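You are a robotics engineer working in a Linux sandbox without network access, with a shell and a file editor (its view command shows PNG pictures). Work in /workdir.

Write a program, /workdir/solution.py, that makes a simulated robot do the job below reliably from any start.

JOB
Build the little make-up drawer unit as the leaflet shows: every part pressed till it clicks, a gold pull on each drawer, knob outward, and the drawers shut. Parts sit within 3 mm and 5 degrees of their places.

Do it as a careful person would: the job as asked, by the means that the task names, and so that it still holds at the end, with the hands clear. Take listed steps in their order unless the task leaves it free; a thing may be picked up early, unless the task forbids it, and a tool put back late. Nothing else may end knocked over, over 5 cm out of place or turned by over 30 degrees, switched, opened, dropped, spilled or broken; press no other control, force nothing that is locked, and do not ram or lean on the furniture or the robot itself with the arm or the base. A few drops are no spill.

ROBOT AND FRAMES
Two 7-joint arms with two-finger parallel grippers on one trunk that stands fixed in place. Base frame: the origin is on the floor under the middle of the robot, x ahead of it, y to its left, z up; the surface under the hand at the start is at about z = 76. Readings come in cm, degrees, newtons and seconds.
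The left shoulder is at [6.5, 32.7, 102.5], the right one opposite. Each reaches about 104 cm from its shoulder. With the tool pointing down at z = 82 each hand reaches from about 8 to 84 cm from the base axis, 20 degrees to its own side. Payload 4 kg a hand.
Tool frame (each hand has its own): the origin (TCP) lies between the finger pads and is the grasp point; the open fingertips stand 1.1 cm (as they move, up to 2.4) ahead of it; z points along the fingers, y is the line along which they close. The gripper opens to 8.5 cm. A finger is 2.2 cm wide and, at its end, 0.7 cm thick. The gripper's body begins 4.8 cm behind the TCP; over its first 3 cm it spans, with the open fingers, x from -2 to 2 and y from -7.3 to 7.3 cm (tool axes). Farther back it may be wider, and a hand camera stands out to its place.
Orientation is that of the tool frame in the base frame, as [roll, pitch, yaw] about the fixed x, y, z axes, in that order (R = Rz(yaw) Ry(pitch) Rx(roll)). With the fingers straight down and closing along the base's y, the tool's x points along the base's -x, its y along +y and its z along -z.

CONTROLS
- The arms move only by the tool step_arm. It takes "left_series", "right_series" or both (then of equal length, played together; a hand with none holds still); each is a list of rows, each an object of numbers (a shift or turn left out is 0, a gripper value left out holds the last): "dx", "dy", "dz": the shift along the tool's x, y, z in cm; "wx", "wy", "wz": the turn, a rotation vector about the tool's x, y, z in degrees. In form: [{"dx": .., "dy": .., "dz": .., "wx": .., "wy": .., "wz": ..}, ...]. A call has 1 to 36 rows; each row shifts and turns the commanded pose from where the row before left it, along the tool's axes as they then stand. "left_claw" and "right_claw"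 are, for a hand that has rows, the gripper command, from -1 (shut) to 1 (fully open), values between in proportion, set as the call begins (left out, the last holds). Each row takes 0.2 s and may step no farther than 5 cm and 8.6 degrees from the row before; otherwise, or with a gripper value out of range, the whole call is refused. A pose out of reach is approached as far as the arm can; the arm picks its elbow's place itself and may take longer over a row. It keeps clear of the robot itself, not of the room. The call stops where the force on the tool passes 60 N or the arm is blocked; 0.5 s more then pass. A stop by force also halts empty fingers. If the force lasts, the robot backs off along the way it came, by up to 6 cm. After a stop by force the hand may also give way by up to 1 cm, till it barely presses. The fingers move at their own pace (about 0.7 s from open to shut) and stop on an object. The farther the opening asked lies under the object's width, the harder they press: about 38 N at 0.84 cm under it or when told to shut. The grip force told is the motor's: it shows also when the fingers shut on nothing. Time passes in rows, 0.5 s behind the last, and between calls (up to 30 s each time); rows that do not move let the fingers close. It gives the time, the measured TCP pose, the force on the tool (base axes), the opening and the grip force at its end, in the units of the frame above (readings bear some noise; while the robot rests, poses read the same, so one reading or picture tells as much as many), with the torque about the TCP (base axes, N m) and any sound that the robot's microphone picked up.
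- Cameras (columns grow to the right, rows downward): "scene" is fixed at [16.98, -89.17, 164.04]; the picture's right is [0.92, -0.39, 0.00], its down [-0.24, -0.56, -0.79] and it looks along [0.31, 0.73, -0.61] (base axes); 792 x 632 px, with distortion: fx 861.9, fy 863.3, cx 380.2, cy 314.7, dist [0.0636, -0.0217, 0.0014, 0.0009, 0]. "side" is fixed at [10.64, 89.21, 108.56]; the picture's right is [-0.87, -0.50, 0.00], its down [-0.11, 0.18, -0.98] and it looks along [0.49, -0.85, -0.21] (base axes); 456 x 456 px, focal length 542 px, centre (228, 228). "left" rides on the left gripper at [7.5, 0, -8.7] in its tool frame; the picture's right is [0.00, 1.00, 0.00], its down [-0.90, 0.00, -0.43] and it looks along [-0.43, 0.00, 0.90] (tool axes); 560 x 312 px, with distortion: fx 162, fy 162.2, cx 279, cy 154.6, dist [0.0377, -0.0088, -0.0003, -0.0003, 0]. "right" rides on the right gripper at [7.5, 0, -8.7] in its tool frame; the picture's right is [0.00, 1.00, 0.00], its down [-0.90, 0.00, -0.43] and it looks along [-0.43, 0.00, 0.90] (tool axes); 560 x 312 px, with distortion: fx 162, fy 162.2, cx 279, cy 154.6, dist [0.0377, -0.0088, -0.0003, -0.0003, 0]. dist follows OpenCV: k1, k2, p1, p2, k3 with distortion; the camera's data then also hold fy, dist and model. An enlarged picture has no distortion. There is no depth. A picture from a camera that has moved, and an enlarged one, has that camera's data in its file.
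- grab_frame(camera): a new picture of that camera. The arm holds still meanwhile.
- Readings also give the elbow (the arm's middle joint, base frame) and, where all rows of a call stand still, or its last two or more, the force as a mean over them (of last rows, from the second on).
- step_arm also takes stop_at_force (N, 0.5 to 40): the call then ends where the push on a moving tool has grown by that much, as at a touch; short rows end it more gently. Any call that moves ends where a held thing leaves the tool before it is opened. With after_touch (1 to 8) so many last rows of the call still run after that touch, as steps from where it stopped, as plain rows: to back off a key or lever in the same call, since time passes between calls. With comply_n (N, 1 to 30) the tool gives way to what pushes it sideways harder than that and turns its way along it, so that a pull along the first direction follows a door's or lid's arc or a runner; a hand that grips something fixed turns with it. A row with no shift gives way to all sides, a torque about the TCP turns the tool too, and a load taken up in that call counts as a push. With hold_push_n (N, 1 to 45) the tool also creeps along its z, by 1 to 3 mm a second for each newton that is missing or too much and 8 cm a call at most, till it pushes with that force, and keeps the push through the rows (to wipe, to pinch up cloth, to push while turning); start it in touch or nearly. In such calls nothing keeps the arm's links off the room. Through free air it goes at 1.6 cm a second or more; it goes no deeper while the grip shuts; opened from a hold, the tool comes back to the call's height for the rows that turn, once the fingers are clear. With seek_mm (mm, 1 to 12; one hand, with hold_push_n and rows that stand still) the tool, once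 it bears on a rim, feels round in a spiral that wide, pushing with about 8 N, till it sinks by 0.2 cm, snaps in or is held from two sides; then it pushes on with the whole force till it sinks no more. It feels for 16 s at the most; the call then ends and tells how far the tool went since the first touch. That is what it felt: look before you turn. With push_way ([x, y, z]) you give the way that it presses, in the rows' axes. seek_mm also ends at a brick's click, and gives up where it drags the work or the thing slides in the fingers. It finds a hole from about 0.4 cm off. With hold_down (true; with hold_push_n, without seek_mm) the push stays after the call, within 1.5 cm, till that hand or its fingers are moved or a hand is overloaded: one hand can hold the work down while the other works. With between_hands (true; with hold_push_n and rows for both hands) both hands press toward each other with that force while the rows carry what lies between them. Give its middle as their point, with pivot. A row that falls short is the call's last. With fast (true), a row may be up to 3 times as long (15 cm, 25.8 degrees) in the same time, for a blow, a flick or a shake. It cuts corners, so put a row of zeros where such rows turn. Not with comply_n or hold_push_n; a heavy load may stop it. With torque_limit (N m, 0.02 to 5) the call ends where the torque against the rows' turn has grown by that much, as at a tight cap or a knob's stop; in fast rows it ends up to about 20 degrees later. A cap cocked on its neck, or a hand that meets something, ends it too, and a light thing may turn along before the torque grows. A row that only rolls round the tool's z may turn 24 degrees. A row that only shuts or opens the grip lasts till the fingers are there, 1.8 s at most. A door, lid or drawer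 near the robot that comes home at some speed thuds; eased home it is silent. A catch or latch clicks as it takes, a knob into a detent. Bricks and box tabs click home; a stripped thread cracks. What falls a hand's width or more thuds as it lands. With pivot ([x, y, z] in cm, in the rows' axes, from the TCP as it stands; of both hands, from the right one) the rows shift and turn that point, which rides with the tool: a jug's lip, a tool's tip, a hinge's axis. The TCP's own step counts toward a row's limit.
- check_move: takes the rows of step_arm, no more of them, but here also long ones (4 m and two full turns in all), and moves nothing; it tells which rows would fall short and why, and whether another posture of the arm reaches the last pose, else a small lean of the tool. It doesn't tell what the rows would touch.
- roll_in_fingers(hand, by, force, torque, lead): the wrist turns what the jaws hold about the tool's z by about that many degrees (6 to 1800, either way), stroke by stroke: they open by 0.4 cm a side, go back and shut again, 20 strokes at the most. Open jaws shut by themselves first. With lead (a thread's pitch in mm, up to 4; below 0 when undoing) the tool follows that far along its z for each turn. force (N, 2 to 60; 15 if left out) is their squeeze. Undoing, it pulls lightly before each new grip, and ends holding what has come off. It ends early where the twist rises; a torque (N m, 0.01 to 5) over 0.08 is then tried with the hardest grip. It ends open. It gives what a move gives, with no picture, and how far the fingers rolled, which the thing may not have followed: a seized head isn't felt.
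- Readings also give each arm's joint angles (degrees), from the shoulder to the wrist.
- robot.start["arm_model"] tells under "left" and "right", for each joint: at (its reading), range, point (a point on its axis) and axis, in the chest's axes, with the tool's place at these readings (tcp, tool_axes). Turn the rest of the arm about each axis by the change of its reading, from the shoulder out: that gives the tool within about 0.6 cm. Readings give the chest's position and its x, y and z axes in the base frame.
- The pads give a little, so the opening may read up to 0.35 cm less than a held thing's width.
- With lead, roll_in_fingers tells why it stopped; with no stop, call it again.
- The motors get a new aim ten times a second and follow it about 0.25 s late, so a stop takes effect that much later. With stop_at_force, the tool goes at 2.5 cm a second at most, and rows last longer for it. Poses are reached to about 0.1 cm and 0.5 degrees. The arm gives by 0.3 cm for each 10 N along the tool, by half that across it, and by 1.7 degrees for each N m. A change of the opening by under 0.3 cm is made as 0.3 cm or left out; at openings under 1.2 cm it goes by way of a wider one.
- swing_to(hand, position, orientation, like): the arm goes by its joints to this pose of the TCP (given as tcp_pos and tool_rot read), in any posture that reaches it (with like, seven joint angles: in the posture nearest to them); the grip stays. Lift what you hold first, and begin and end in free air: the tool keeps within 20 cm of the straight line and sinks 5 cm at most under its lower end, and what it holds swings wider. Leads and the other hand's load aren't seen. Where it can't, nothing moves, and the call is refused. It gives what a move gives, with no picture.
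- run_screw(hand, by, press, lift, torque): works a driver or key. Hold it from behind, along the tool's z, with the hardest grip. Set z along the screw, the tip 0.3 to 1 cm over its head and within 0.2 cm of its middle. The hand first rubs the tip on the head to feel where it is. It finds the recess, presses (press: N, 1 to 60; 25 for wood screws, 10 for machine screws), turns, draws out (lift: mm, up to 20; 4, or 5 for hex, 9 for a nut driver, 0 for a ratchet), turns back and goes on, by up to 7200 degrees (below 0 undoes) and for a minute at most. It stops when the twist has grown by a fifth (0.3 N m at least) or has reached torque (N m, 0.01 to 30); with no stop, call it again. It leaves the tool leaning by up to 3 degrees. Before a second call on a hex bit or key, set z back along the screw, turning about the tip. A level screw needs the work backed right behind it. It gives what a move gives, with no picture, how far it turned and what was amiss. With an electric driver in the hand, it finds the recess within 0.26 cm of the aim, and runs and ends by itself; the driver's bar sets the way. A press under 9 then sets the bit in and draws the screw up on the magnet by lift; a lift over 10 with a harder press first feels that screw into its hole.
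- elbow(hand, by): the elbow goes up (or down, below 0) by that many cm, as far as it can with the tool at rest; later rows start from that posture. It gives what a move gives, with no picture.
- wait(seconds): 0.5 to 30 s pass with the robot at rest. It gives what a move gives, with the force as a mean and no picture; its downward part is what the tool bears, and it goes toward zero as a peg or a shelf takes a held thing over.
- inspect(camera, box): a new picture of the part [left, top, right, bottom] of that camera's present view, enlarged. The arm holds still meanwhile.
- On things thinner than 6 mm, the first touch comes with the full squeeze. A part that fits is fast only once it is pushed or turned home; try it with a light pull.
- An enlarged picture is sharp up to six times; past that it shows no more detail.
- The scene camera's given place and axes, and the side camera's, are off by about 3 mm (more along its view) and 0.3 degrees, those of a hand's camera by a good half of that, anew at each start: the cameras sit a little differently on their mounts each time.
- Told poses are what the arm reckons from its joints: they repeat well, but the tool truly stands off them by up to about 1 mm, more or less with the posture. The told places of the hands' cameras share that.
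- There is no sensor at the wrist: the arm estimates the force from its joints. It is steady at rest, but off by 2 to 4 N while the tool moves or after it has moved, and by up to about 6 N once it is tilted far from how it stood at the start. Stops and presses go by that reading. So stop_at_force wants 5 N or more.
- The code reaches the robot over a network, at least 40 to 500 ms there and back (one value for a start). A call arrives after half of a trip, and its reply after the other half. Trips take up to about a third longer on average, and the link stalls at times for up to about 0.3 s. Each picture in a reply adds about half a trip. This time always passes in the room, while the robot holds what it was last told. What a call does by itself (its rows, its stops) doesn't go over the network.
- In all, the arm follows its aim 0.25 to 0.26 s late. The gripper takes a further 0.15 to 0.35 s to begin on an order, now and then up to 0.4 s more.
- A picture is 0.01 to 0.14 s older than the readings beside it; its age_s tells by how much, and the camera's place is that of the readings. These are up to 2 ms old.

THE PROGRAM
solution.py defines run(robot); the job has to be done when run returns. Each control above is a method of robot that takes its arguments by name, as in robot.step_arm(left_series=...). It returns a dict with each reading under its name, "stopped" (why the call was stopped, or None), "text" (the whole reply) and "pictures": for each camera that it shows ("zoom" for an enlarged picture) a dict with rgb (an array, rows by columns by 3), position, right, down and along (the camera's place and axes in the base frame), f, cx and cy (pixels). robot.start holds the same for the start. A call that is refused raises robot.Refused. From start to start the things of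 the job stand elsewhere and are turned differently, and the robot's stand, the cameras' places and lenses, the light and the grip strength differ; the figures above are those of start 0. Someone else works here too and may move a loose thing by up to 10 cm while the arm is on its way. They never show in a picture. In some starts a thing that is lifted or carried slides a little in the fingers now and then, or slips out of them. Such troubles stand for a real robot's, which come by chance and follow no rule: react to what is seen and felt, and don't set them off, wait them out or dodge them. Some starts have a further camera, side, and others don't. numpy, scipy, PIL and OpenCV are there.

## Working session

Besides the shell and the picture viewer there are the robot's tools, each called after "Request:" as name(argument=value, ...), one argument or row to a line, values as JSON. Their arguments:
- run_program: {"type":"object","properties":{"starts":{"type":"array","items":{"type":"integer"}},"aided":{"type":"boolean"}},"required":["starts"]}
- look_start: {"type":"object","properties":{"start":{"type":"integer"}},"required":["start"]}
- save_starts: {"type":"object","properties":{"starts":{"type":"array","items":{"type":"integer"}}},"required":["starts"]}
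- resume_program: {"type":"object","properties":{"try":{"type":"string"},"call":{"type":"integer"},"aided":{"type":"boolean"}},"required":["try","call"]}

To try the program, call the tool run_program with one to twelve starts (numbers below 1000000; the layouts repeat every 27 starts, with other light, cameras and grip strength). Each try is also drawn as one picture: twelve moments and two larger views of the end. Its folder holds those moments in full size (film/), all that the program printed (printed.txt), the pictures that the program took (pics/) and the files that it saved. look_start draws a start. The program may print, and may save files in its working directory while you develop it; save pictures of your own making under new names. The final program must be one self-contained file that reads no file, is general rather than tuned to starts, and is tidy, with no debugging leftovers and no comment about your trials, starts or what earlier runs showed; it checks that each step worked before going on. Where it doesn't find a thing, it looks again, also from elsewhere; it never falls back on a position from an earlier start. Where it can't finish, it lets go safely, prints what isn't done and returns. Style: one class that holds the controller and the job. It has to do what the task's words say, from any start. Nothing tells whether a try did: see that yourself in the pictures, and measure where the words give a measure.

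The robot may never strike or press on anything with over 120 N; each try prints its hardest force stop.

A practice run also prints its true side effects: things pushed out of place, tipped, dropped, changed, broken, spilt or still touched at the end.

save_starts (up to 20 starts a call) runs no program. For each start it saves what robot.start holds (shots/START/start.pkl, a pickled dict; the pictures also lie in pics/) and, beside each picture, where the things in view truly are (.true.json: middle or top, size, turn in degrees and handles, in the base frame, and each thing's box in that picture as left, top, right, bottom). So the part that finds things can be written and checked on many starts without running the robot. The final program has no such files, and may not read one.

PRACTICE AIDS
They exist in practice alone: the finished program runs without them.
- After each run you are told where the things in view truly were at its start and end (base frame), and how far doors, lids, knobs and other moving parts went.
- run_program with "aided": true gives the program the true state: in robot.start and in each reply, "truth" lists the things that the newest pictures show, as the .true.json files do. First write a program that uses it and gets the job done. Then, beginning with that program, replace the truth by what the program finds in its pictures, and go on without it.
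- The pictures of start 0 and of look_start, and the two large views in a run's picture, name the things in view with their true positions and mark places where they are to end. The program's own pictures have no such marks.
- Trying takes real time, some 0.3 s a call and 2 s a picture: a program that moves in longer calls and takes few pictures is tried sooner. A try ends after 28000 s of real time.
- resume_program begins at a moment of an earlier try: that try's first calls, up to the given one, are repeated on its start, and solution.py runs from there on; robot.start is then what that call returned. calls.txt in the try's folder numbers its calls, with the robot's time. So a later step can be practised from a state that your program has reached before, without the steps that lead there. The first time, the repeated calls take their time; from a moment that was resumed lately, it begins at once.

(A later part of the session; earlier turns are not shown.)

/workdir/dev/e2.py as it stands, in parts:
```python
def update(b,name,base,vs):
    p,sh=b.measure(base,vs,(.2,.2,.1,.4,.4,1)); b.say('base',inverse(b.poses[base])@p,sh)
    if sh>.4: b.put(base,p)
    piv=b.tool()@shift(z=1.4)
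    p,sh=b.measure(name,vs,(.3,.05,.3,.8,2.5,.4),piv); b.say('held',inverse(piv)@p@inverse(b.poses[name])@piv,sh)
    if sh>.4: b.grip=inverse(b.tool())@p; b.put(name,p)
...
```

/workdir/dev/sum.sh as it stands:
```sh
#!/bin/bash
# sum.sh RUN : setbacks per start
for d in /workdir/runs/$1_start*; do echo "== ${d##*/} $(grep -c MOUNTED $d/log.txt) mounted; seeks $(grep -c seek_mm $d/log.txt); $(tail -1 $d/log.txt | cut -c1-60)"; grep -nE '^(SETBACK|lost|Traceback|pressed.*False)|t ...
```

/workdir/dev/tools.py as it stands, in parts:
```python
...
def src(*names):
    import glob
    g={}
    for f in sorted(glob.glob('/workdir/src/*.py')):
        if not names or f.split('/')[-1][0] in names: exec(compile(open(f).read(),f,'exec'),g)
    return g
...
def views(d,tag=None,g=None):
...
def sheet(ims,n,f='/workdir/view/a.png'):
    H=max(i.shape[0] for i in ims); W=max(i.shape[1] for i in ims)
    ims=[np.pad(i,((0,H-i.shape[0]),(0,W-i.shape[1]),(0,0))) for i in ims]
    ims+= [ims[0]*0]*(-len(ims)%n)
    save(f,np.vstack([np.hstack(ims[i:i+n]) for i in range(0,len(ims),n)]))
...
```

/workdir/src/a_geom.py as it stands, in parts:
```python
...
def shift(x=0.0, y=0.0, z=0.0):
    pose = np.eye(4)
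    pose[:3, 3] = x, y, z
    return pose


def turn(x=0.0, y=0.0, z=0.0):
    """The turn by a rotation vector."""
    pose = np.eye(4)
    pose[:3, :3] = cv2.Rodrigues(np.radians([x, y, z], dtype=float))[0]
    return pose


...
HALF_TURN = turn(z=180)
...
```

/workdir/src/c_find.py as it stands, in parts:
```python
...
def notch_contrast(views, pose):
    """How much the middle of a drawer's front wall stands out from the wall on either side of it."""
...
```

Request:
run_program(
  starts=[2,3,4,7,11,21,14,18,24,23],
  aided=true,
)

```text
start 2: the program ran to its end; ended at 859 s after 530 calls; force stops 0; side effects: none; picture: runs/017_start2/film.png
truly, at the start (base frame, cm): pink drawer middle [60.1, 10.5, 78.4], turned -90.0 degrees; pink drawer middle [72.9, 10.5, 78.4], turned -90.0 degrees; pink drawer middle [69.4, 28.0, 78.4], turned -118.0 degrees; ribbed side panel middle [72.7, -37.4, 83.0], turned -90.0 degrees; ribbed side panel middle [72.7, -42.9, 83.0], turned -90.0 degrees; plain back panel middle [74.3, -26.5, 83.0], turned -90.0 degrees; cream top tray middle [61.1, -26.5, 79.5], turned -90.0 degrees; divider middle [60.3, -40.5, 78.6], turned -90.0 degrees; gold drawer pull middle [55.2, 31.1, 77.7], turned 12.0 degrees; gold drawer pull middle [63.8, -2.2, 77.7], turned 68.0 degrees; gold drawer pull middle [57.3, -1.7, 77.7], turned 136.0 degrees; drawer kit board middle [66.5, -7.0, 77.2], turned -90.0 degrees; cream plinth middle [72.6, -7.0, 77.7], turned -90.0 degrees; drawer kit leaflet middle [89.3, -7.0, 89.3], turned -90.0 degrees
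truly, at the end (base frame, cm): pink drawer middle [72.2, -6.7, 80.0], turned -89.0 degrees; pink drawer middle [72.3, -6.7, 83.5], turned -89.0 degrees; pink drawer middle [72.3, -6.7, 87.0], turned -89.0 degrees; ribbed side panel middle [72.0, -0.9, 83.6], turned -89.0 degrees; ribbed side panel middle [72.2, -12.4, 83.6], turned -89.0 degrees; plain back panel middle [77.2, -6.6, 83.6], turned -89.0 degrees; cream top tray middle [72.7, -6.7, 91.3], turned -89.0 degrees; divider middle [72.7, -6.7, 91.8], turned -89.0 degrees; gold drawer pull middle [67.1, -6.8, 87.7], turned -89.0 degrees; gold drawer pull middle [67.0, -6.7, 80.7], turned -89.0 degrees; gold drawer pull middle [67.1, -6.8, 84.2], turned -89.0 degrees

start 3: the program ran to its end; ended at 900 s after 514 calls; force stops 0; side effects: none; picture: runs/017_start3/film.png
truly, at the start (base frame, cm): pink drawer middle [59.4, 15.1, 78.4], turned 21.0 degrees; pink drawer middle [72.9, 10.5, 78.4], turned -90.0 degrees; pink drawer middle [73.4, 33.3, 78.4], turned -67.0 degrees; ribbed side panel middle [72.7, -37.4, 83.0], turned -90.0 degrees; ribbed side panel middle [72.7, -42.9, 83.0], turned -90.0 degrees; plain back panel middle [74.3, -26.5, 83.0], turned -90.0 degrees; cream top tray middle [62.8, -25.5, 79.5], turned 163.0 degrees; divider middle [60.3, -40.5, 78.6], turned -90.0 degrees; gold drawer pull middle [62.7, 30.7, 77.7], turned -113.0 degrees; gold drawer pull middle [64.5, 3.2, 77.7], turned 48.0 degrees; gold drawer pull middle [53.4, -2.1, 77.4], turned -131.0 degrees; drawer kit board middle [66.5, -7.0, 77.2], turned -90.0 degrees; cream plinth middle [72.6, -7.0, 77.7], turned -90.0 degrees
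truly, at the end (base frame, cm): pink drawer middle [72.3, -6.8, 83.5], turned -89.0 degrees; pink drawer middle [72.3, -6.8, 80.0], turned -89.0 degrees; pink drawer middle [72.3, -6.8, 87.0], turned -89.0 degrees; ribbed side panel middle [72.0, -1.0, 83.6], turned -89.0 degrees; ribbed side panel middle [72.2, -12.5, 83.6], turned -89.0 degrees; plain back panel middle [77.3, -6.7, 83.6], turned -89.0 degrees; cream top tray middle [72.7, -6.8, 91.3], turned -89.0 degrees; divider middle [72.7, -6.8, 91.8], turned -89.0 degrees; gold drawer pull middle [67.1, -6.9, 84.2], turned -89.0 degrees; gold drawer pull middle [67.2, -6.9, 87.7], turned -88.0 degrees; gold drawer pull middle [67.1, -6.9, 80.7], turned -89.0 degrees

start 4: the program ran to its end; ended at 1014 s after 544 calls; force stops 0; side effects: none; picture: runs/017_start4/film.png
truly, at the start (base frame, cm): pink drawer middle [48.9, 5.8, 78.4], turned -20.0 degrees; pink drawer middle [62.9, 15.5, 78.4], turned -90.0 degrees; pink drawer middle [61.1, 37.0, 78.4], turned -55.0 degrees; ribbed side panel middle [62.7, -32.4, 83.0], turned -90.0 degrees; ribbed side panel middle [62.7, -37.9, 83.0], turned -90.0 degrees; plain back panel middle [64.3, -21.5, 83.0], turned -90.0 degrees; cream top tray middle [48.6, -19.5, 79.5], turned -73.0 degrees; divider middle [50.3, -35.5, 78.6], turned -90.0 degrees; gold drawer pull middle [45.6, 34.5, 77.7], turned 28.0 degrees; gold drawer pull middle [47.5, 26.9, 77.7], turned -14.0 degrees; gold drawer pull middle [64.3, 25.4, 77.7], turned -88.0 degrees; drawer kit board middle [56.5, -2.0, 77.2], turned -90.0 degrees; cream plinth middle [62.6, -2.0, 77.7], turned -90.0 degrees; drawer kit leaflet middle [79.3, -2.0, 89.3], turned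 -90.0 degrees; eye pencil middle [91.9, -11.8, 83.5], turned -89.0 degrees
truly, at the end (base frame, cm): pink drawer middle [62.2, -1.9, 80.0], turned -89.0 degrees; pink drawer middle [62.2, -1.9, 87.0], turned -89.0 degrees; pink drawer middle [62.2, -2.0, 83.5], turned -89.0 degrees; ribbed side panel middle [61.9, 3.8, 83.6], turned -89.0 degrees; ribbed side panel middle [62.1, -7.7, 83.6], turned -89.0 degrees; plain back panel middle [67.2, -1.8, 83.6], turned -89.0 degrees; cream top tray middle [62.6, -1.9, 91.3], turned -89.0 degrees; divider middle [62.6, -1.9, 91.8], turned -89.0 degrees; gold drawer pull middle [57.1, -2.0, 87.7], turned -89.0 degrees; gold drawer pull middle [57.1, -2.1, 84.2], turned -89.0 degrees; gold drawer pull middle [57.0, -2.0, 80.7], turned -89.0 degrees

start 7: the program ran to its end; ended at 1153 s after 577 calls; force stops 0; side effects: none; picture: runs/017_start7/film.png
truly, at the start (base frame, cm): pink drawer middle [47.8, 14.0, 78.4], turned -5.0 degrees; pink drawer middle [62.9, 15.5, 78.4], turned -90.0 degrees; pink drawer middle [62.6, 34.8, 78.4], turned 63.0 degrees; ribbed side panel middle [62.7, -32.4, 83.0], turned -90.0 degrees; ribbed side panel middle [62.7, -37.9, 83.0], turned -90.0 degrees; plain back panel middle [64.3, -21.5, 83.0], turned -90.0 degrees; cream top tray middle [54.4, -21.1, 79.5], turned 167.0 degrees; divider middle [50.3, -35.5, 78.6], turned -90.0 degrees; gold drawer pull middle [44.6, 37.4, 77.7], turned 28.0 degrees; gold drawer pull middle [45.8, 29.6, 77.7], turned -28.0 degrees; gold drawer pull middle [49.6, 25.0, 77.7], turned 16.0 degrees; drawer kit board middle [56.5, -2.0, 77.2], turned -90.0 degrees; cream plinth middle [62.6, -2.0, 77.7], turned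 -90.0 degrees; drawer kit leaflet middle [79.3, -2.0, 89.3], turned -90.0 degrees
truly, at the end (base frame, cm): pink drawer middle [62.8, -2.5, 80.0], turned -85.0 degrees; pink drawer middle [62.8, -2.4, 83.5], turned -85.0 degrees; pink drawer middle [62.8, -2.4, 87.0], turned -85.0 degrees; ribbed side panel middle [62.1, 3.3, 83.6], turned -85.0 degrees; ribbed side panel middle [63.1, -8.1, 83.6], turned -85.0 degrees; plain back panel middle [67.7, -1.9, 83.6], turned -85.0 degrees; cream top tray middle [63.2, -2.3, 91.3], turned -85.0 degrees; divider middle [63.2, -2.3, 91.8], turned -85.0 degrees; gold drawer pull middle [57.7, -2.8, 87.7], turned -85.0 degrees; gold drawer pull middle [57.7, -2.9, 84.2], turned -84.0 degrees; gold drawer pull middle [57.6, -3.0, 80.7], turned -85.0 degrees

start 11: the program ran to its end; ended at 993 s after 495 calls; force stops 0; side effects: none; picture: runs/017_start11/film.png
truly, at the start (base frame, cm): pink drawer middle [51.9, 18.2, 78.4], turned 86.0 degrees; pink drawer middle [67.9, 15.5, 78.4], turned -90.0 degrees; pink drawer middle [58.3, 31.7, 78.4], turned 101.0 degrees; ribbed side panel middle [67.7, -32.3, 83.0], turned -90.0 degrees; ribbed side panel middle [67.7, -37.8, 83.0], turned -90.0 degrees; plain back panel middle [69.3, -21.5, 83.0], turned -90.0 degrees; cream top tray middle [58.9, -20.8, 79.5], turned -94.0 degrees; divider middle [55.3, -35.5, 78.6], turned -90.0 degrees; gold drawer pull middle [50.1, 27.9, 77.7], turned -8.0 degrees; gold drawer pull middle [67.5, 39.6, 77.2], turned 29.0 degrees; gold drawer pull middle [47.8, -2.3, 77.3], turned -18.0 degrees; drawer kit board middle [61.5, -2.0, 77.2], turned -90.0 degrees; cream plinth middle [67.6, -2.0,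 77.7], turned -90.0 degrees; drawer kit leaflet middle [84.3, -2.0, 89.3], turned -90.0 degrees
truly, at the end (base frame, cm): pink drawer middle [67.2, -1.9, 83.5], turned -90.0 degrees; pink drawer middle [67.2, -1.9, 80.0], turned -90.0 degrees; pink drawer middle [67.2, -1.9, 87.0], turned -90.0 degrees; ribbed side panel middle [67.0, 3.9, 83.6], turned -90.0 degrees; ribbed side panel middle [67.1, -7.6, 83.6], turned -90.0 degrees; plain back panel middle [72.2, -1.9, 83.6], turned -90.0 degrees; cream top tray middle [67.6, -1.9, 91.3], turned -90.0 degrees; divider middle [67.6, -1.9, 91.8], turned -90.0 degrees; gold drawer pull middle [62.0, -1.9, 84.2], turned -89.0 degrees; gold drawer pull middle [62.0, -1.9, 87.7], turned -90.0 degrees; gold drawer pull middle [62.0, -1.9, 80.7], turned -89.0 degrees

start 21: the program ran to its end; ended at 883 s after 510 calls; force stops 0; side effects: none; picture: runs/017_start21/film.png
truly, at the start (base frame, cm): pink drawer middle [57.1, 21.9, 78.4], turned -83.0 degrees; pink drawer middle [72.9, 20.5, 78.4], turned -90.0 degrees; pink drawer middle [70.5, 35.7, 78.4], turned 86.0 degrees; ribbed side panel middle [72.7, -27.4, 83.0], turned -90.0 degrees; ribbed side panel middle [72.7, -32.9, 83.0], turned -90.0 degrees; plain back panel middle [74.3, -16.5, 83.0], turned -90.0 degrees; cream top tray middle [61.1, -16.5, 79.5], turned -90.0 degrees; divider middle [60.3, -30.5, 78.6], turned -90.0 degrees; gold drawer pull middle [56.7, 39.2, 77.7], turned -157.0 degrees; gold drawer pull middle [62.0, 40.7, 77.7], turned -85.0 degrees; gold drawer pull middle [57.6, 5.6, 77.7], turned 56.0 degrees; drawer kit board middle [66.5, 3.0, 77.2], turned -90.0 degrees; cream plinth middle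 [72.6, 3.0, 77.7], turned -90.0 degrees
truly, at the end (base frame, cm): pink drawer middle [72.2, 3.3, 83.5], turned -89.0 degrees; pink drawer middle [72.2, 3.2, 80.0], turned -89.0 degrees; pink drawer middle [72.2, 3.3, 87.0], turned -89.0 degrees; ribbed side panel middle [71.9, 9.0, 83.6], turned -89.0 degrees; ribbed side panel middle [72.1, -2.5, 83.6], turned -89.0 degrees; plain back panel middle [77.1, 3.3, 83.6], turned -89.0 degrees; cream top tray middle [72.6, 3.3, 91.3], turned -89.0 degrees; divider middle [72.6, 3.3, 91.8], turned -89.0 degrees; gold drawer pull middle [67.0, 3.3, 84.2], turned -89.0 degrees; gold drawer pull middle [67.0, 3.2, 87.7], turned -89.0 degrees; gold drawer pull middle [67.0, 3.1, 80.7], turned -89.0 degrees

start 14: the program ran to its end; ended at 925 s after 485 calls; force stops 0; side effects: none; picture: runs/017_start14/film.png
truly, at the start (base frame, cm): pink drawer middle [53.5, -8.0, 78.4], turned 130.0 degrees; pink drawer middle [68.2, 4.1, 78.4], turned 84.0 degrees; pink drawer middle [67.9, 20.0, 78.4], turned -90.0 degrees; ribbed side panel middle [67.7, -42.4, 83.0], turned -90.0 degrees; ribbed side panel middle [67.7, -47.9, 83.0], turned -90.0 degrees; plain back panel middle [69.3, -31.5, 83.0], turned -90.0 degrees; cream top tray middle [55.8, -32.2, 79.5], turned 6.0 degrees; divider middle [55.3, -45.5, 78.6], turned -90.0 degrees; gold drawer pull middle [58.2, 14.3, 77.7], turned 114.0 degrees; gold drawer pull middle [53.9, 28.8, 77.4], turned -141.0 degrees; gold drawer pull middle [57.4, 2.9, 77.7], turned -49.0 degrees; drawer kit board middle [61.5, -12.0, 77.2], turned -90.0 degrees; cream plinth middle [67.6, -12.0, 77.7], turned -90.0 degrees; drawer kit leaflet middle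 [84.3, -12.0, 89.3], turned -90.0 degrees
truly, at the end (base frame, cm): pink drawer middle [67.3, -11.8, 80.0], turned -88.0 degrees; pink drawer middle [67.3, -11.9, 87.0], turned -88.0 degrees; pink drawer middle [67.3, -11.8, 83.5], turned -88.0 degrees; ribbed side panel middle [67.0, -6.0, 83.6], turned -88.0 degrees; ribbed side panel middle [67.3, -17.5, 83.6], turned -88.0 degrees; plain back panel middle [72.3, -11.6, 83.6], turned -88.0 degrees; cream top tray middle [67.7, -11.8, 91.3], turned -88.0 degrees; divider middle [67.7, -11.8, 91.8], turned -88.0 degrees; gold drawer pull middle [62.1, -12.0, 84.2], turned -88.0 degrees; gold drawer pull middle [62.1, -12.0, 87.7], turned -88.0 degrees; gold drawer pull middle [62.1, -12.0, 80.7], turned -88.0 degrees

start 18: the program ran to its end; ended at 768 s after 477 calls; force stops 0; side effects: none; picture: runs/017_start18/film.png
truly, at the start (base frame, cm): pink drawer middle [48.4, 1.9, 78.4], turned -59.0 degrees; pink drawer middle [62.9, 15.5, 78.4], turned -90.0 degrees; pink drawer middle [62.2, 33.2, 78.4], turned -54.0 degrees; ribbed side panel middle [62.7, -32.4, 83.0], turned -90.0 degrees; ribbed side panel middle [62.7, -37.9, 83.0], turned -90.0 degrees; plain back panel middle [64.3, -21.5, 83.0], turned -90.0 degrees; cream top tray middle [52.3, -19.0, 79.5], turned 170.0 degrees; divider middle [50.3, -35.5, 78.6], turned -90.0 degrees; gold drawer pull middle [51.2, 38.9, 77.4], turned -60.0 degrees; gold drawer pull middle [48.7, 26.2, 77.7], turned 171.0 degrees; gold drawer pull middle [52.7, 17.3, 77.7], turned -46.0 degrees; drawer kit board middle [56.5, -2.0, 77.2], turned -90.0 degrees; cream plinth middle [62.6, -2.0, 77.7], turned -90.0 degrees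; drawer kit leaflet middle [79.3, -2.0, 89.3], turned -90.0 degrees
truly, at the end (base frame, cm): pink drawer middle [62.4, -1.8, 80.0], turned -89.0 degrees; pink drawer middle [62.4, -1.8, 83.5], turned -89.0 degrees; pink drawer middle [62.4, -1.9, 87.0], turned -89.0 degrees; ribbed side panel middle [62.2, 3.9, 83.6], turned -89.0 degrees; ribbed side panel middle [62.3, -7.6, 83.6], turned -89.0 degrees; plain back panel middle [67.4, -1.8, 83.6], turned -89.0 degrees; cream top tray middle [62.8, -1.9, 91.3], turned -89.0 degrees; divider middle [62.8, -1.9, 91.8], turned -89.0 degrees; gold drawer pull middle [57.3, -2.0, 87.7], turned -89.0 degrees; gold drawer pull middle [57.3, -1.9, 84.2], turned -90.0 degrees; gold drawer pull middle [57.3, -1.9, 80.7], turned -89.0 degrees

start 24: the program ran to its end; ended at 1947 s after 958 calls; force stops 0; side effects: none; picture: runs/017_start24/film.png
truly, at the start (base frame, cm): pink drawer middle [47.6, 0.4, 78.4], turned -10.0 degrees; pink drawer middle [61.6, 11.9, 78.4], turned -87.0 degrees; pink drawer middle [63.9, 33.0, 78.4], turned -108.0 degrees; ribbed side panel middle [62.7, -37.4, 83.0], turned -90.0 degrees; ribbed side panel middle [62.7, -42.9, 83.0], turned -90.0 degrees; plain back panel middle [64.3, -26.5, 83.0], turned -90.0 degrees; cream top tray middle [53.9, -21.2, 79.5], turned -2.0 degrees; divider middle [50.3, -40.5, 78.6], turned -90.0 degrees; gold drawer pull middle [45.3, 31.7, 77.7], turned 135.0 degrees; gold drawer pull middle [42.2, 16.7, 77.1], turned -82.0 degrees; gold drawer pull middle [48.1, -11.9, 77.7], turned 30.0 degrees; cream plinth middle [62.6, -7.0, 77.7], turned -90.0 degrees; drawer kit board middle [56.5, -7.0, 77.2], turned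 -90.0 degrees
truly, at the end (base frame, cm): pink drawer middle [62.3, -6.8, 80.0], turned -90.0 degrees; pink drawer middle [62.2, -6.9, 83.5], turned -90.0 degrees; pink drawer middle [66.0, 22.5, 78.4], turned 92.0 degrees; ribbed side panel middle [62.0, -1.1, 83.6], turned -90.0 degrees; ribbed side panel middle [62.1, -12.6, 83.6], turned -89.0 degrees; plain back panel middle [67.2, -6.8, 83.6], turned -90.0 degrees; cream top tray middle [54.0, -21.2, 79.5], turned -2.0 degrees; divider middle [50.3, -40.5, 78.6], turned -90.0 degrees; gold drawer pull middle [57.1, -6.8, 80.7], turned -90.0 degrees; gold drawer pull middle [55.1, 22.8, 77.7], turned -90.0 degrees; gold drawer pull middle [57.1, -6.9, 84.2], turned -90.0 degrees
Stopped: the pull does not go into its seat. Not done: top drawer, top tray, divider, shutting the drawers

start 23: the program ran to its end; ended at 836 s after 506 calls; force stops 0; side effects: none; picture: runs/017_start23/film.png
truly, at the start (base frame, cm): pink drawer middle [55.1, 10.5, 78.4], turned -90.0 degrees; pink drawer middle [67.9, 10.5, 78.4], turned -90.0 degrees; pink drawer middle [62.7, 28.9, 78.4], turned 81.0 degrees; ribbed side panel middle [67.7, -37.4, 83.0], turned -90.0 degrees; ribbed side panel middle [67.7, -42.9, 83.0], turned -90.0 degrees; plain back panel middle [69.3, -26.5, 83.0], turned -90.0 degrees; cream top tray middle [57.4, -25.0, 79.5], turned -54.0 degrees; divider middle [55.3, -40.5, 78.6], turned -90.0 degrees; gold drawer pull middle [56.4, 19.4, 77.7], turned 63.0 degrees; gold drawer pull middle [57.4, -8.2, 77.7], turned 32.0 degrees; gold drawer pull middle [50.0, -4.0, 77.7], turned -106.0 degrees; drawer kit board middle [61.5, -7.0, 77.2], turned -90.0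 degrees; cream plinth middle [67.6, -7.0, 77.7], turned -90.0 degrees
truly, at the end (base frame, cm): pink drawer middle [67.5, -6.7, 80.0], turned -89.0 degrees; pink drawer middle [67.5, -6.7, 83.5], turned -89.0 degrees; pink drawer middle [67.5, -6.8, 87.0], turned -89.0 degrees; ribbed side panel middle [67.2, -0.9, 83.6], turned -89.0 degrees; ribbed side panel middle [67.3, -12.4, 83.6], turned -89.0 degrees; plain back panel middle [72.4, -6.6, 83.6], turned -89.0 degrees; cream top tray middle [67.9, -6.7, 91.3], turned -89.0 degrees; divider middle [67.9, -6.7, 91.8], turned -89.0 degrees; gold drawer pull middle [62.3, -6.8, 87.7], turned -90.0 degrees; gold drawer pull middle [62.3, -6.8, 84.2], turned -89.0 degrees; gold drawer pull middle [62.3, -6.7, 80.7], turned -90.0 degrees
```

```bash
cd /workdir; bash dev/sum.sh 017 130; grep -nE 'examined|SETBACK|PLAN' runs/017_start24/log.txt | cut -c1-160 | sed -n 1,60p
```

```text
== 017_start11 8 mounted; seeks 0; DONE 77.05
== 017_start14 8 mounted; seeks 2; DONE 68.52
== 017_start18 8 mounted; seeks 1; DONE 66.96
== 017_start2 8 mounted; seeks 0; DONE 69.54
392:SETBACK the pull is not where it was
== 017_start21 8 mounted; seeks 1; DONE 59.65
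== 017_start23 8 mounted; seeks 2; DONE 63.44
== 017_start24 5 mounted; seeks 25; DONE 131.0
178:  #131 r t=269.4 n=5  stopped in row 5 (right hand): the held thing left the tool; the commanded pose is now the measured one 
179:SETBACK the back slipped out of the fingers
527:  #365 l t=683.4 n=7  stopped in row 7 (left hand): the held thing left the tool; the commanded pose is now the measured one 
528:SETBACK the drawer slipped out of the fingers
735:SETBACK the pull does not go into its seat
906:SETBACK the pull does not go into its seat
1075:SETBACK the pull does not go into its seat
1240:SETBACK the pull does not go into its seat
1401:SETBACK the pull does not go into its seat
== 017_start3 8 mounted; seeks 0; DONE 73.85
== 017_start4 8 mounted; seeks 1; DONE 72.11
303:  #217 l t=438.6 n=4  stopped in row 4 (left hand): the held thing left the tool; the commanded pose is now the measured one 
304:SETBACK the drawer slipped out of the fingers
341:SETBACK the drawer is not where it was
== 017_start7 8 mounted; seeks 1; DONE 85.41
248:SETBACK the fingers missed the pull
578:  #398 l t=785.6 n=36  stopped in row 13 (left hand): the held thing left the tool; the commanded pose is now the measured one
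579:SETBACK the drawer slipped out of the fingers
702:SETBACK the tray is not where it was
43:examined plinth [62.6  -7.   76.84  0.    0.    0.  ] [62.55 -7.05 76.78 -0.22 -0.17 -0.03] 0.8821133
48:examined drawer 3 [47.6   0.4  76.84  0.    0.   81.  ] [47.54  0.33 76.76 -0.49  0.08 79.91] 0.8372325
53:examined drawer 2 [ 63.6   32.8   76.84   0.     0.   -18.  ] [ 63.82  32.95  76.73  -0.11   0.58 -17.53] 0.7918831
58:examined drawer 1 [61.4  11.8  76.84  0.    0.    3.  ] [61.51 11.84 76.8  -0.09  0.72  2.89] 0.8403558
64:examined tray [ 54.   -21.2   76.84   0.     0.    87.  ] [ 53.97 -21.29  76.78  -0.08  -0.19  87.43] 0.7002496
70:examined pull 3 [ 48.   -12.    77.64   0.     0.     0.  ] [ 48.05 -11.9   77.55  -0.26  -0.45 120.92] 0.79247624
75:examined pull 2 [45.6  31.4  77.64  0.    0.    0.  ] [  45.27   31.71   77.59    0.43   -0.37 -135.07] 0.73111784
80:examined pull 1 [42.4  16.4  77.64  0.    0.    0.  ] [ 42.13  16.65  76.97   6.22 -91.45   5.96] 0.7107242
81:PLAN side 1 right 0.78 0.9 [  -0.36   -0.     12.54 -178.46    0.    -23.49]
127:PLAN side 2 right 0.0 0.9 [   0.     -0.     12.59 -180.      0.      0.  ]
172:PLAN back right 0.52 0.9 [  -0.     -1.24   12.57 -122.05 -122.05  -10.68]
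179:SETBACK the back slipped out of the fingers
197:examined back [ 64.32 -26.52  76.84   0.    -0.     0.01] [ 64.6  -26.73  76.65  -0.08  -2.74  -0.36] 0.65108913
198:PLAN back right 0.53 0.9 [  -0.     -1.24   12.57 -122.05 -122.05  -10.68]
254:PLAN drawer 3 left 0.02 0.9 [ -0.     5.25   3.38   0.   180.     0.  ]
267:PLAN pull 3 left 0.77 0.9 [ -0.3    0.     1.82   0.   180.     0.  ]
280:PLAN pull 2 left 0.34 0.9 [  0.     0.     1.83 127.28 127.28  -0.  ]
322:PLAN drawer 3 right 1.84 0.9 [  -7.31   -0.      3.9  -171.67    0.    -54.13]
402:PLAN pull 3 left 0.0 0.9 [  -0.     -0.      1.83 -127.28  127.28    0.  ]
444:PLAN drawer 1 left 1.35 0.9 [  -7.31   -0.      3.9  -171.67    0.    -54.13]
519:PLAN drawer 2 left 0.5 0.9 [   0.      5.25    3.38 -180.      0.      0.  ]
528:SETBACK the drawer slipped out of the fingers
546:examined drawer 2 [63.8  27.8  76.84  0.    0.    0.  ] [63.68 27.82 76.78 -0.38  0.57  0.03] 0.7320844
547:PLAN drawer 2 left 0.0 0.9 [  4.55   0.     3.38 127.28 127.28  -0.  ]
560:PLAN pull 1 left 1.2 0.9 [   1.82   -0.     -0.    127.28   -0.   -127.28]
573:PLAN pull 1 right 9.36 0.55 [   1.41    0.      1.71   -0.   -135.     -0.  ]
589:PLAN pull 1 left 0.54 0.9 [  0.     0.     1.83 127.28 127.28  -0.  ]
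735:SETBACK the pull does not go into its seat
757:examined pull 1 [53.4  25.8  77.64  0.    0.    0.  ] [ 53.55  25.95  77.57   1.67   0.39 135.16] 0.77515733
758:PLAN pull 1 left 0.6 0.9 [  -0.     -0.      2.13 -127.28  127.28    0.  ]
906:SETBACK the pull does not go into its seat
928:examined pull 1 [53.6  24.2  77.64  0.    0.    0.  ] [53.64 24.41 77.61  0.04  0.02  0.73] 0.81984574
929:PLAN pull 1 left 0.0 0.9 [  -0.     -0.      1.83 -127.28  127.28    0.  ]
1075:SETBACK the pull does not go into its seat
1097:examined pull 1 [55.   21.2  77.64  0.    0.    0.  ] [55.04 21.25 77.6   0.11  0.18  0.1 ] 0.75228035
1098:PLAN pull 1 left 0.0 0.9 [  -0.     -0.      1.83 -127.28  127.28    0.  ]
1240:SETBACK the pull does not go into its seat
1262:examined pull 1 [55.   22.4  77.64  0.    0.    0.  ] [55.06 22.68 77.61 -0.04 -0.95  0.62] 0.80667007
1263:PLAN pull 1 left 0.0 0.9 [  -0.     -0.      1.83 -127.28  127.28    0.  ]
1401:SETBACK the pull does not go into its seat
```

```bash
cd /workdir && sed -n 519,560p runs/017_start24/log.txt | cut -c1-200 | grep -vE '^  #.* t=.*n=(4|5|6) ' ; cd dev; cat raw.py | head -12
```

```text
PLAN drawer 2 left 0.5 0.9 [   0.      5.25    3.38 -180.      0.      0.  ]
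  #359 r t=669.4 n=16 {'right_claw': -1.0} p=[32.44, -45.12, 105.69] r=[-172.6, 18.9, -68.7] F=[-0.2, -2.6, -0.9] w=0.0 q=[-25, 6, 18, 102, -17, 87, -24]  
  #360 l t=674.0 n=17 {'left_claw': -0.5058823529411764} p=[65.5, 37.97, 84.57] r=[179.7, 0.6, -17.6] F=[-0.8, 0.1, 1.5] w=2.07 q=[0, 50, 9, 68, -8, 64, 28]  
  #361 view 141 l top drawer
measure drawer 2 1 [-0.04  0.05  0.03 -0.25 -0.56  0.03] 0.89270306
  #362 l t=677.4 n=8 {'stop_at_force': 12} p=[65.38, 38.08, 80.13] r=[179.5, 0.1, -17.6] F=[-0.1, -0.5, 1.3] w=2.07 q=[-1, 52, 9, 71, -9, 58, 28]  
  #365 l t=683.4 n=7  p=[64.02, 32.8, 82.54] r=[-179.9, 0.1, -0.2] F=[-0.8, -0.3, 0.2] w=0.0 q=[7, 49, 13, 74, -12, 58, 8] stopped in row 7 (left hand): the held thing left the tool; the commanded pos
SETBACK the drawer slipped out of the fingers
  #368 l t=690.9 n=14  p=[47.52, 2.98, 107.91] r=[179.9, -14.9, 0.0] F=[-0.3, -0.4, 0.9] w=1.41 q=[51, 19, 14, 79, 5, 70, -40]  
  #369 view 142 l top drawer
  #370 l t=694.1 n=10  p=[47.5, 24.0, 107.9] r=[179.9, -14.9, 0.0] F=[0.0, -1.8, 0.7] w=1.41 q=[32, 5, 19, 97, 2, 64, -14]  
  #371 view 143 l top drawer
  #372 l t=698.8 n=16 {'left_claw': -1.0} p=[32.5, 30.95, 105.87] r=[172.9, 18.8, 68.8] F=[0.6, -2.7, 1.1] w=0.0 q=[16, -4, 32, 111, -17, 78, -50]  
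  #373 r t=702.8 n=16  p=[47.43, -17.1, 107.88] r=[-180.0, -15.3, 0.0] F=[1.8, -1.0, 0.4] w=0.0 q=[13, 9, -15, 93, 10, 65, -30]  
  #374 view 144 r top drawer
  #375 r t=706.0 n=10  p=[47.38, -38.16, 107.84] r=[-180.0, -15.3, 0.0] F=[1.0, -1.1, 0.3] w=0.0 q=[-10, 4, -1, 98, -3, 62, 10]  
  #376 view 145 r top drawer
measure plinth 4 [-0.   -0.01 -0.02 -0.07  0.02 -0.09] 0.65910894
  #377 r t=714.3 n=16 {'right_claw': -1.0} p=[32.41, -45.18, 105.68] r=[-172.7, 18.8, -68.5] F=[2.2, -2.5, -1.4] w=0.0 q=[-27, 6, 16, 101, -16, 87, -24]  
  #378 l t=718.3 n=16  p=[54.79, 20.78, 98.89] r=[180.0, -14.9, 0.1] F=[-0.4, -0.2, 0.8] w=0.0 q=[32, 20, 22, 96, -5, 51, -10]  
  #379 view 146 l top drawer
  #380 l t=721.0 n=8  p=[54.79, 34.83, 98.93] r=[179.9, -14.9, 0.1] F=[-0.5, -0.6, 0.9] w=0.0 q=[14, 18, 22, 99, -11, 50, 12]  
  #381 view 147 l top drawer
examined drawer 2 [63.8  27.8  76.84  0.    0.    0.  ] [63.68 27.82 76.78 -0.38  0.57  0.03] 0.7320844
PLAN drawer 2 left 0.0 0.9 [  4.55   0.     3.38 127.28 127.28  -0.  ]
  #382 l t=728.4 n=17 {'left_claw': -0.5058823529411764} p=[59.21, 27.9, 84.74] r=[179.6, -0.4, -90.0] F=[-1.0, -0.1, 1.2] w=2.07 q=[4, 42, -2, 84, 1, 55, 84]  
  #383 view 148 l top drawer
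measure drawer 2 1 [-0.3  -0.09 -0.04 -0.19  0.11  0.01] 0.69982505
  #384 l t=731.8 n=7 {'stop_at_force': 12} p=[59.46, 27.92, 80.14] r=[179.6, -0.4, -90.0] F=[0.4, -1.2, 1.8] w=2.07 q=[5, 46, -1, 85, 0, 49, 85]  
  #387 l t=741.9 n=27  p=[68.53, 27.42, 82.48] r=[-180.0, -0.3, 89.7] F=[-0.8, -1.1, -1.0] w=0.29 q=[23, 59, 43, 62, -38, 72, -74]  
  #388 view 149 l top drawer
measure drawer 2 1 [ 0.09 -0.04  0.25 -0.24 -0.35 -0.11] 0.65531886
  #389 l t=744.7 n=8 {'stop_at_force': 10} p=[68.61, 27.37, 80.38] r=[-179.8, -0.3, 89.7] F=[0.4, -1.4, 5.2] w=0.29 q=[22, 61, 42, 62, -38, 70, -74]  
PLAN pull 1 left 1.2 0.9 [   1.82   -0.     -0.    127.28   -0.   -127.28]
from tools import *
ims=[]
for spec in sys.argv[1:]:
    if not spec.lstrip('-').isdigit(): d='/workdir/runs/'+spec; vs=views(d); continue
    im=vs[int(spec)].rgb.copy(); cv2.putText(im,f'{d[-7:]} {spec}',(4,14),0,0.45,(255,0,0)); ims.append(im)
sheet(ims,3 if len(ims)>4 else 2)
```

```bash
cd /workdir/dev && python3 - <<'E'
from tools import *
g=src(); globals().update({k:v for k,v in g.items() if not k.startswith('__')})
vs=views('/workdir/runs/017_start24',None,g)
p=shift(63.68,27.82,76.78)@turn(-0.38,0.57,0.03)
for i in (146,147): print([round(notch_contrast([vs[i]],q),2) for q in (p,p@HALF_TURN)], [t for t in vs[i].truth if 'pink' in t['name'] and t['centre'][1]>20])
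sheet([cv2.resize(vs[i].rgb,None,fx=1.5,fy=1.5) for i in (146,147,148,141)],2)
E
```

```text
[np.float64(0.0), np.float64(0.15)] [{'name': 'pink drawer', 'centre': [64.1, 27.9, 78.4], 'size': [10.8, 9.4, 3.0], 'yaw': -90.0, 'tilt': 0, 'foot_top_z': [76.9, 79.9]}]
[np.float64(0.0), np.float64(0.0)] [{'name': 'pink drawer', 'centre': [64.1, 27.9, 78.4], 'size': [10.8, 9.4, 3.0], 'yaw': -90.0, 'tilt': 0, 'foot_top_z': [76.9, 79.9]}]
```

View /workdir/view/a.png

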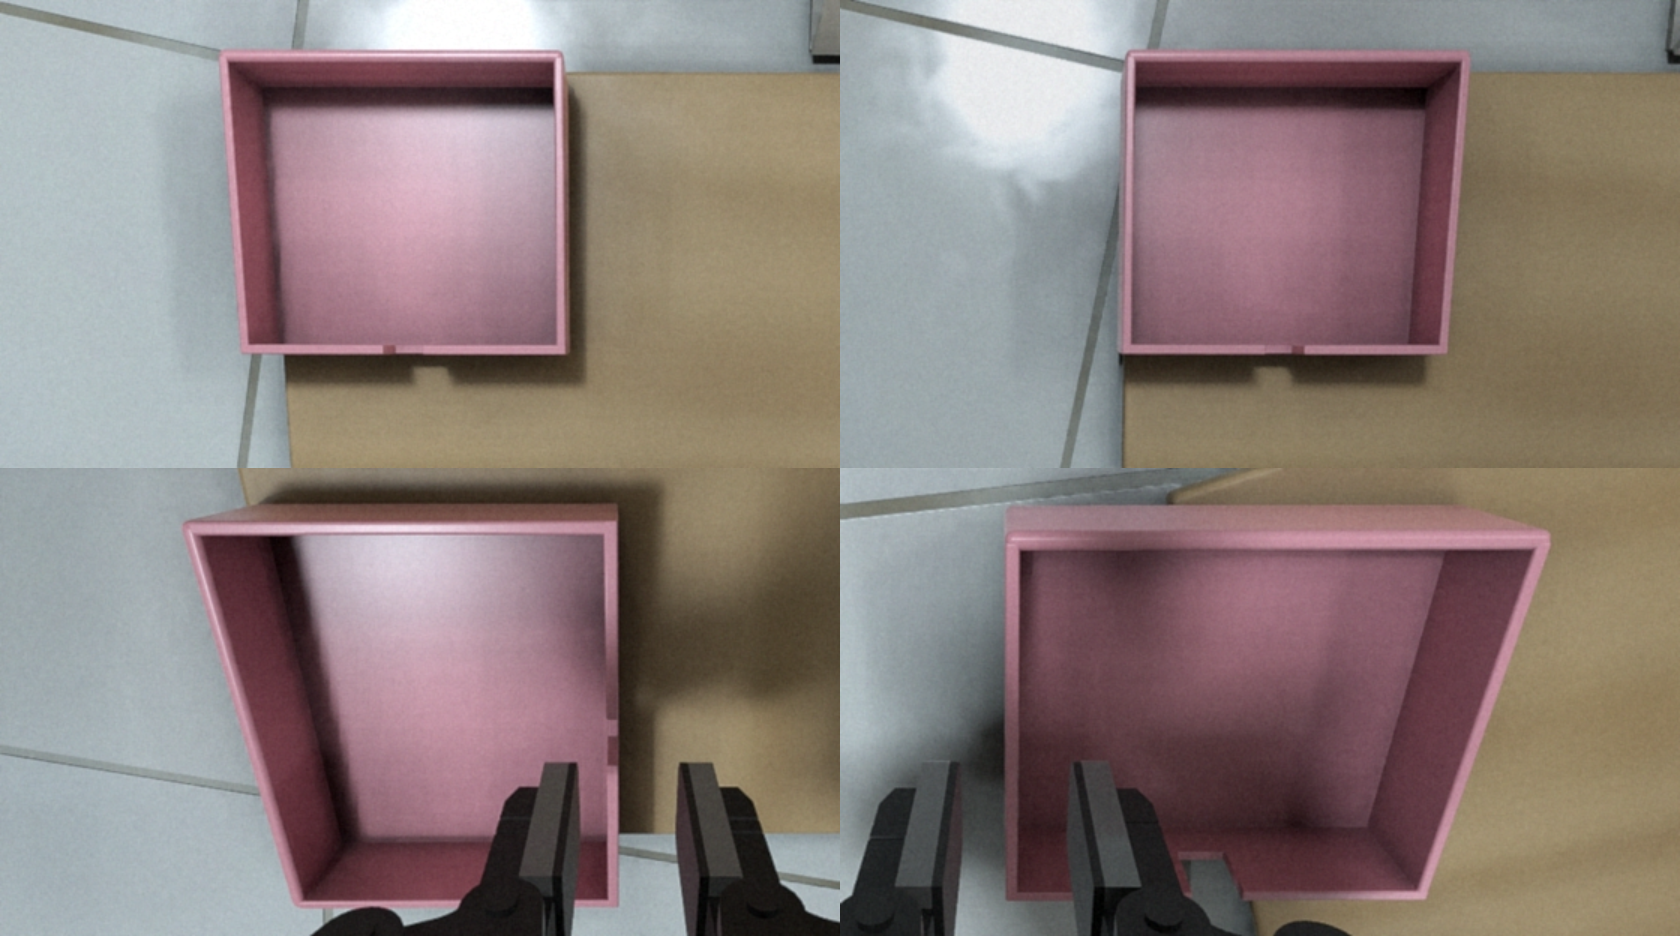

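```bash
cd /workdir && f() { sed -n "$2p" runs/017_start$1/log.txt | sed -E 's/ q=\[[^]]*\]//' | cut -c1-170; echo; }; f 7 238,250; f 7 690,703; f 4 296,305; f 4 330,342;  f 2 384,393; grep -n 'measure plinth' runs/017_start7/log.txt | awk '{ if ($0 ~ /[1-9]\.[0-9]+ *\] /) print }' | head
```

```text
measure drawer 3 1 [ 0.04 -0.08 -0.13 -0.1  -0.21 -0.15] 0.78495085
  #173 l t=369.6 n=8 {'stop_at_force': 10} p=[45.29, 14.68, 80.19] r=[-179.9, -0.1, -89.9] F=[0.0, -1.4, 1.9] w=0.29 stopped in row 8 (left hand): the force on the tool c
  #174 l t=371.7 n=4 {'left_claw': -0.6705882352941176} p=[45.29, 14.68, 80.2] r=[-179.9, 0.0, -89.9] F=[-0.1, -1.7, 1.4] w=1.39  
  #175 l t=373.8 n=6  p=[45.24, 14.66, 84.67] r=[-179.9, 0.0, -89.9] F=[1.5, -1.9, -1.0] w=1.39  
PLAN pull 2 left 0.0 0.9 [  -0.     -0.      1.83 -127.28  127.28    0.  ]
  #176 l t=378.8 n=17 {'left_claw': -0.07058823529411762} p=[49.64, 24.88, 83.95] r=[-178.4, -0.8, 16.5] F=[0.2, -2.3, 0.8] w=4.01  
  #177 view 66 l bottom drawer
measure pull 2 1 [-0.05  0.04 -0.03  0.2   0.11 -0.83] 0.9072848
  #178 l t=382.5 n=8 {'stop_at_force': 12} p=[49.63, 24.98, 79.38] r=[-178.4, -0.8, 15.5] F=[0.4, -1.9, 1.2] w=4.01  
  #179 l t=385.0 n=5 {'left_claw': -1.0} p=[49.65, 24.97, 79.4] r=[-178.5, -0.8, 15.5] F=[0.3, -1.9, 1.4] w=0.0  
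SETBACK the fingers missed the pull
  #180 l t=387.3 n=4 {'left_claw': -0.23529411764705888} p=[49.65, 24.98, 79.4] r=[-178.4, -0.8, 15.5] F=[0.5, -1.9, 1.5] w=3.29  
  #181 l t=389.2 n=5  p=[49.61, 24.81, 83.92] r=[-178.5, -0.9, 15.5] F=[0.1, -0.4, -0.6] w=3.29  

  #474 r t=942.3 n=8 {'stop_at_force': 12} p=[60.97, -22.48, 81.21] r=[179.5, 15.4, 76.9] F=[0.1, -0.3, -0.3] w=2.21  
  #475 r t=944.7 n=5 {'right_claw': -1.0} p=[60.97, -22.47, 81.23] r=[179.6, 15.4, 76.8] F=[-0.1, -0.2, -1.1] w=0.41  
  #476 r t=946.4 n=4  p=[60.94, -22.49, 83.14] r=[179.4, 15.4, 76.8] F=[-0.7, -1.3, -1.2] w=0.41  
  #477 r t=954.1 n=33  p=[62.18, 4.69, 96.41] r=[179.8, 15.1, -178.7] F=[-1.2, -1.5, -0.7] w=0.41  
  #478 r t=956.5 n=8  p=[62.15, -6.82, 97.17] r=[179.8, 15.1, -178.7] F=[-2.1, -0.7, 0.0] w=0.41  
  #479 view 186 r top tray
  #480 view 187 r top tray
measure plinth 2 [ 0.38 -0.46  0.02 -0.24 -0.1   3.75] 0.6606358
  #481 view 188 l top tray
measure plinth 1 [ 0.19 -0.11  0.05 -0.17  0.05 -0.01] 0.70448333
  #482 view 189 l top tray
measure tray 2 [ 0.22  0.03  1.04 -1.14 -0.74  0.45] 0.33442894
SETBACK the tray is not where it was
  #483 r t=970.4 n=36  p=[43.18, -16.57, 87.23] r=[-168.1, -0.8, -16.2] F=[-0.7, -0.5, -2.0] w=0.41  

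  #212 l t=425.7 n=5  p=[54.75, -1.99, 84.2] r=[180.0, 0.2, -88.8] F=[1.0, -1.5, -0.2] w=1.39  
PLAN drawer 2 left 1.87 0.9 [  -7.31   -0.      3.9  -171.67    0.    -54.13]
  #213 l t=431.2 n=19 {'left_claw': -0.0117647058823529} p=[40.33, -2.16, 84.15] r=[180.0, -35.2, 0.8] F=[1.2, 0.0, 0.4] w=4.2  
  #214 view 78 l bottom drawer
measure drawer 2 1 [ 0.21  0.02  0.1   0.19 -0.02  0.44] 0.81520224
  #215 l t=434.8 n=7 {'stop_at_force': 12} p=[43.07, -2.16, 80.52] r=[-179.9, -35.1, 1.2] F=[0.0, 0.8, 0.9] w=4.2  
  #216 l t=437.1 n=5 {'left_claw': -1.0} p=[43.07, -2.18, 80.54] r=[-179.9, -35.1, 1.2] F=[-1.4, 0.1, 2.0] w=2.4  
  #217 l t=438.6 n=4  p=[43.03, -2.2, 82.45] r=[-179.9, -35.1, 1.2] F=[-0.1, 1.8, 0.8] w=0.0 stopped in row 4 (left hand): the held thing left the tool; the commanded pos
SETBACK the drawer slipped out of the fingers
  #218 l t=440.9 n=4 {'left_claw': -0.17647058823529416} p=[43.03, -2.2, 82.43] r=[-179.9, -35.1, 1.2] F=[0.0, 1.7, 0.8] w=3.49  

  #239 l t=495.1 n=18  p=[50.67, 22.16, 82.49] r=[-179.9, -0.1, 0.0] F=[0.7, -0.1, -0.1] w=0.41  
  #240 view 86 l bottom drawer
measure drawer 3 1 [ 0.07 -0.07 -0.09 -0.04  0.19  0.12] 0.86195666
  #241 l t=498.0 n=8 {'stop_at_force': 10} p=[50.63, 22.08, 79.98] r=[180.0, 0.0, 0.4] F=[-0.5, 1.6, -0.8] w=0.41  
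  #242 l t=500.1 n=4 {'left_claw': -0.6705882352941176} p=[50.63, 22.06, 79.99] r=[180.0, 0.0, 0.4] F=[-0.6, 1.1, -1.2] w=1.39  
  #243 l t=501.9 n=5  p=[50.65, 22.05, 84.46] r=[180.0, 0.0, 0.3] F=[2.3, -0.2, 0.7] w=1.39  
PLAN drawer 2 right 1.66 0.9 [  -7.31   -0.      3.9  -171.67    0.    -54.13]
  #244 l t=506.3 n=15 {'left_claw': -1.0} p=[32.65, 36.03, 105.8] r=[172.7, 18.7, 68.7] F=[1.7, -1.3, 2.5] w=0.0  
  #245 r t=512.7 n=24 {'right_claw': -0.0117647058823529} p=[52.75, 31.62, 84.62] r=[-179.2, -34.2, 34.4] F=[0.3, 0.9, 0.9] w=4.23  
  #246 view 87 r bottom drawer
measure drawer 2 1 [ 0.   -0.    0.    0.   -0.   -0.04] 0.0034402504
SETBACK the drawer is not where it was
  #247 r t=515.2 n=4 {'right_claw': -0.17647058823529416} p=[52.75, 31.63, 84.62] r=[-179.2, -34.2, 34.3] F=[0.3, 0.8, 0.8] w=3.52  

  #270 view 101 l middle drawer
  #271 l t=467.4 n=10  p=[57.44, 24.02, 107.83] r=[179.9, -15.0, 0.1] F=[0.2, -0.5, -2.4] w=0.0  
  #272 view 102 l middle drawer
measure plinth 4 [-0.06  0.03 -0.08 -0.08  0.08  0.12] 0.69397867
PLAN pull 3 left 0.3 0.9 [  -0.     -0.      1.83 -127.28  127.28    0.  ]
  #273 l t=475.8 n=12 {'left_claw': -0.07058823529411762} p=[61.98, 20.06, 83.97] r=[179.9, 0.1, 45.2] F=[-0.1, 0.1, 0.7] w=4.0  
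  #274 view 103 l middle drawer
measure pull 3 1 [ 0.01  0.    0.   -0.    0.    0.01] 0.0032103255
SETBACK the pull is not where it was
  #275 l t=477.6 n=4 {'left_claw': -0.23529411764705888} p=[61.98, 20.06, 83.99] r=[179.9, 0.1, 45.2] F=[-0.3, 0.0, 1.0] w=3.28  

697:measure plinth 2 [ 0.38 -0.46  0.02 -0.24 -0.1   3.75] 0.6606358
```

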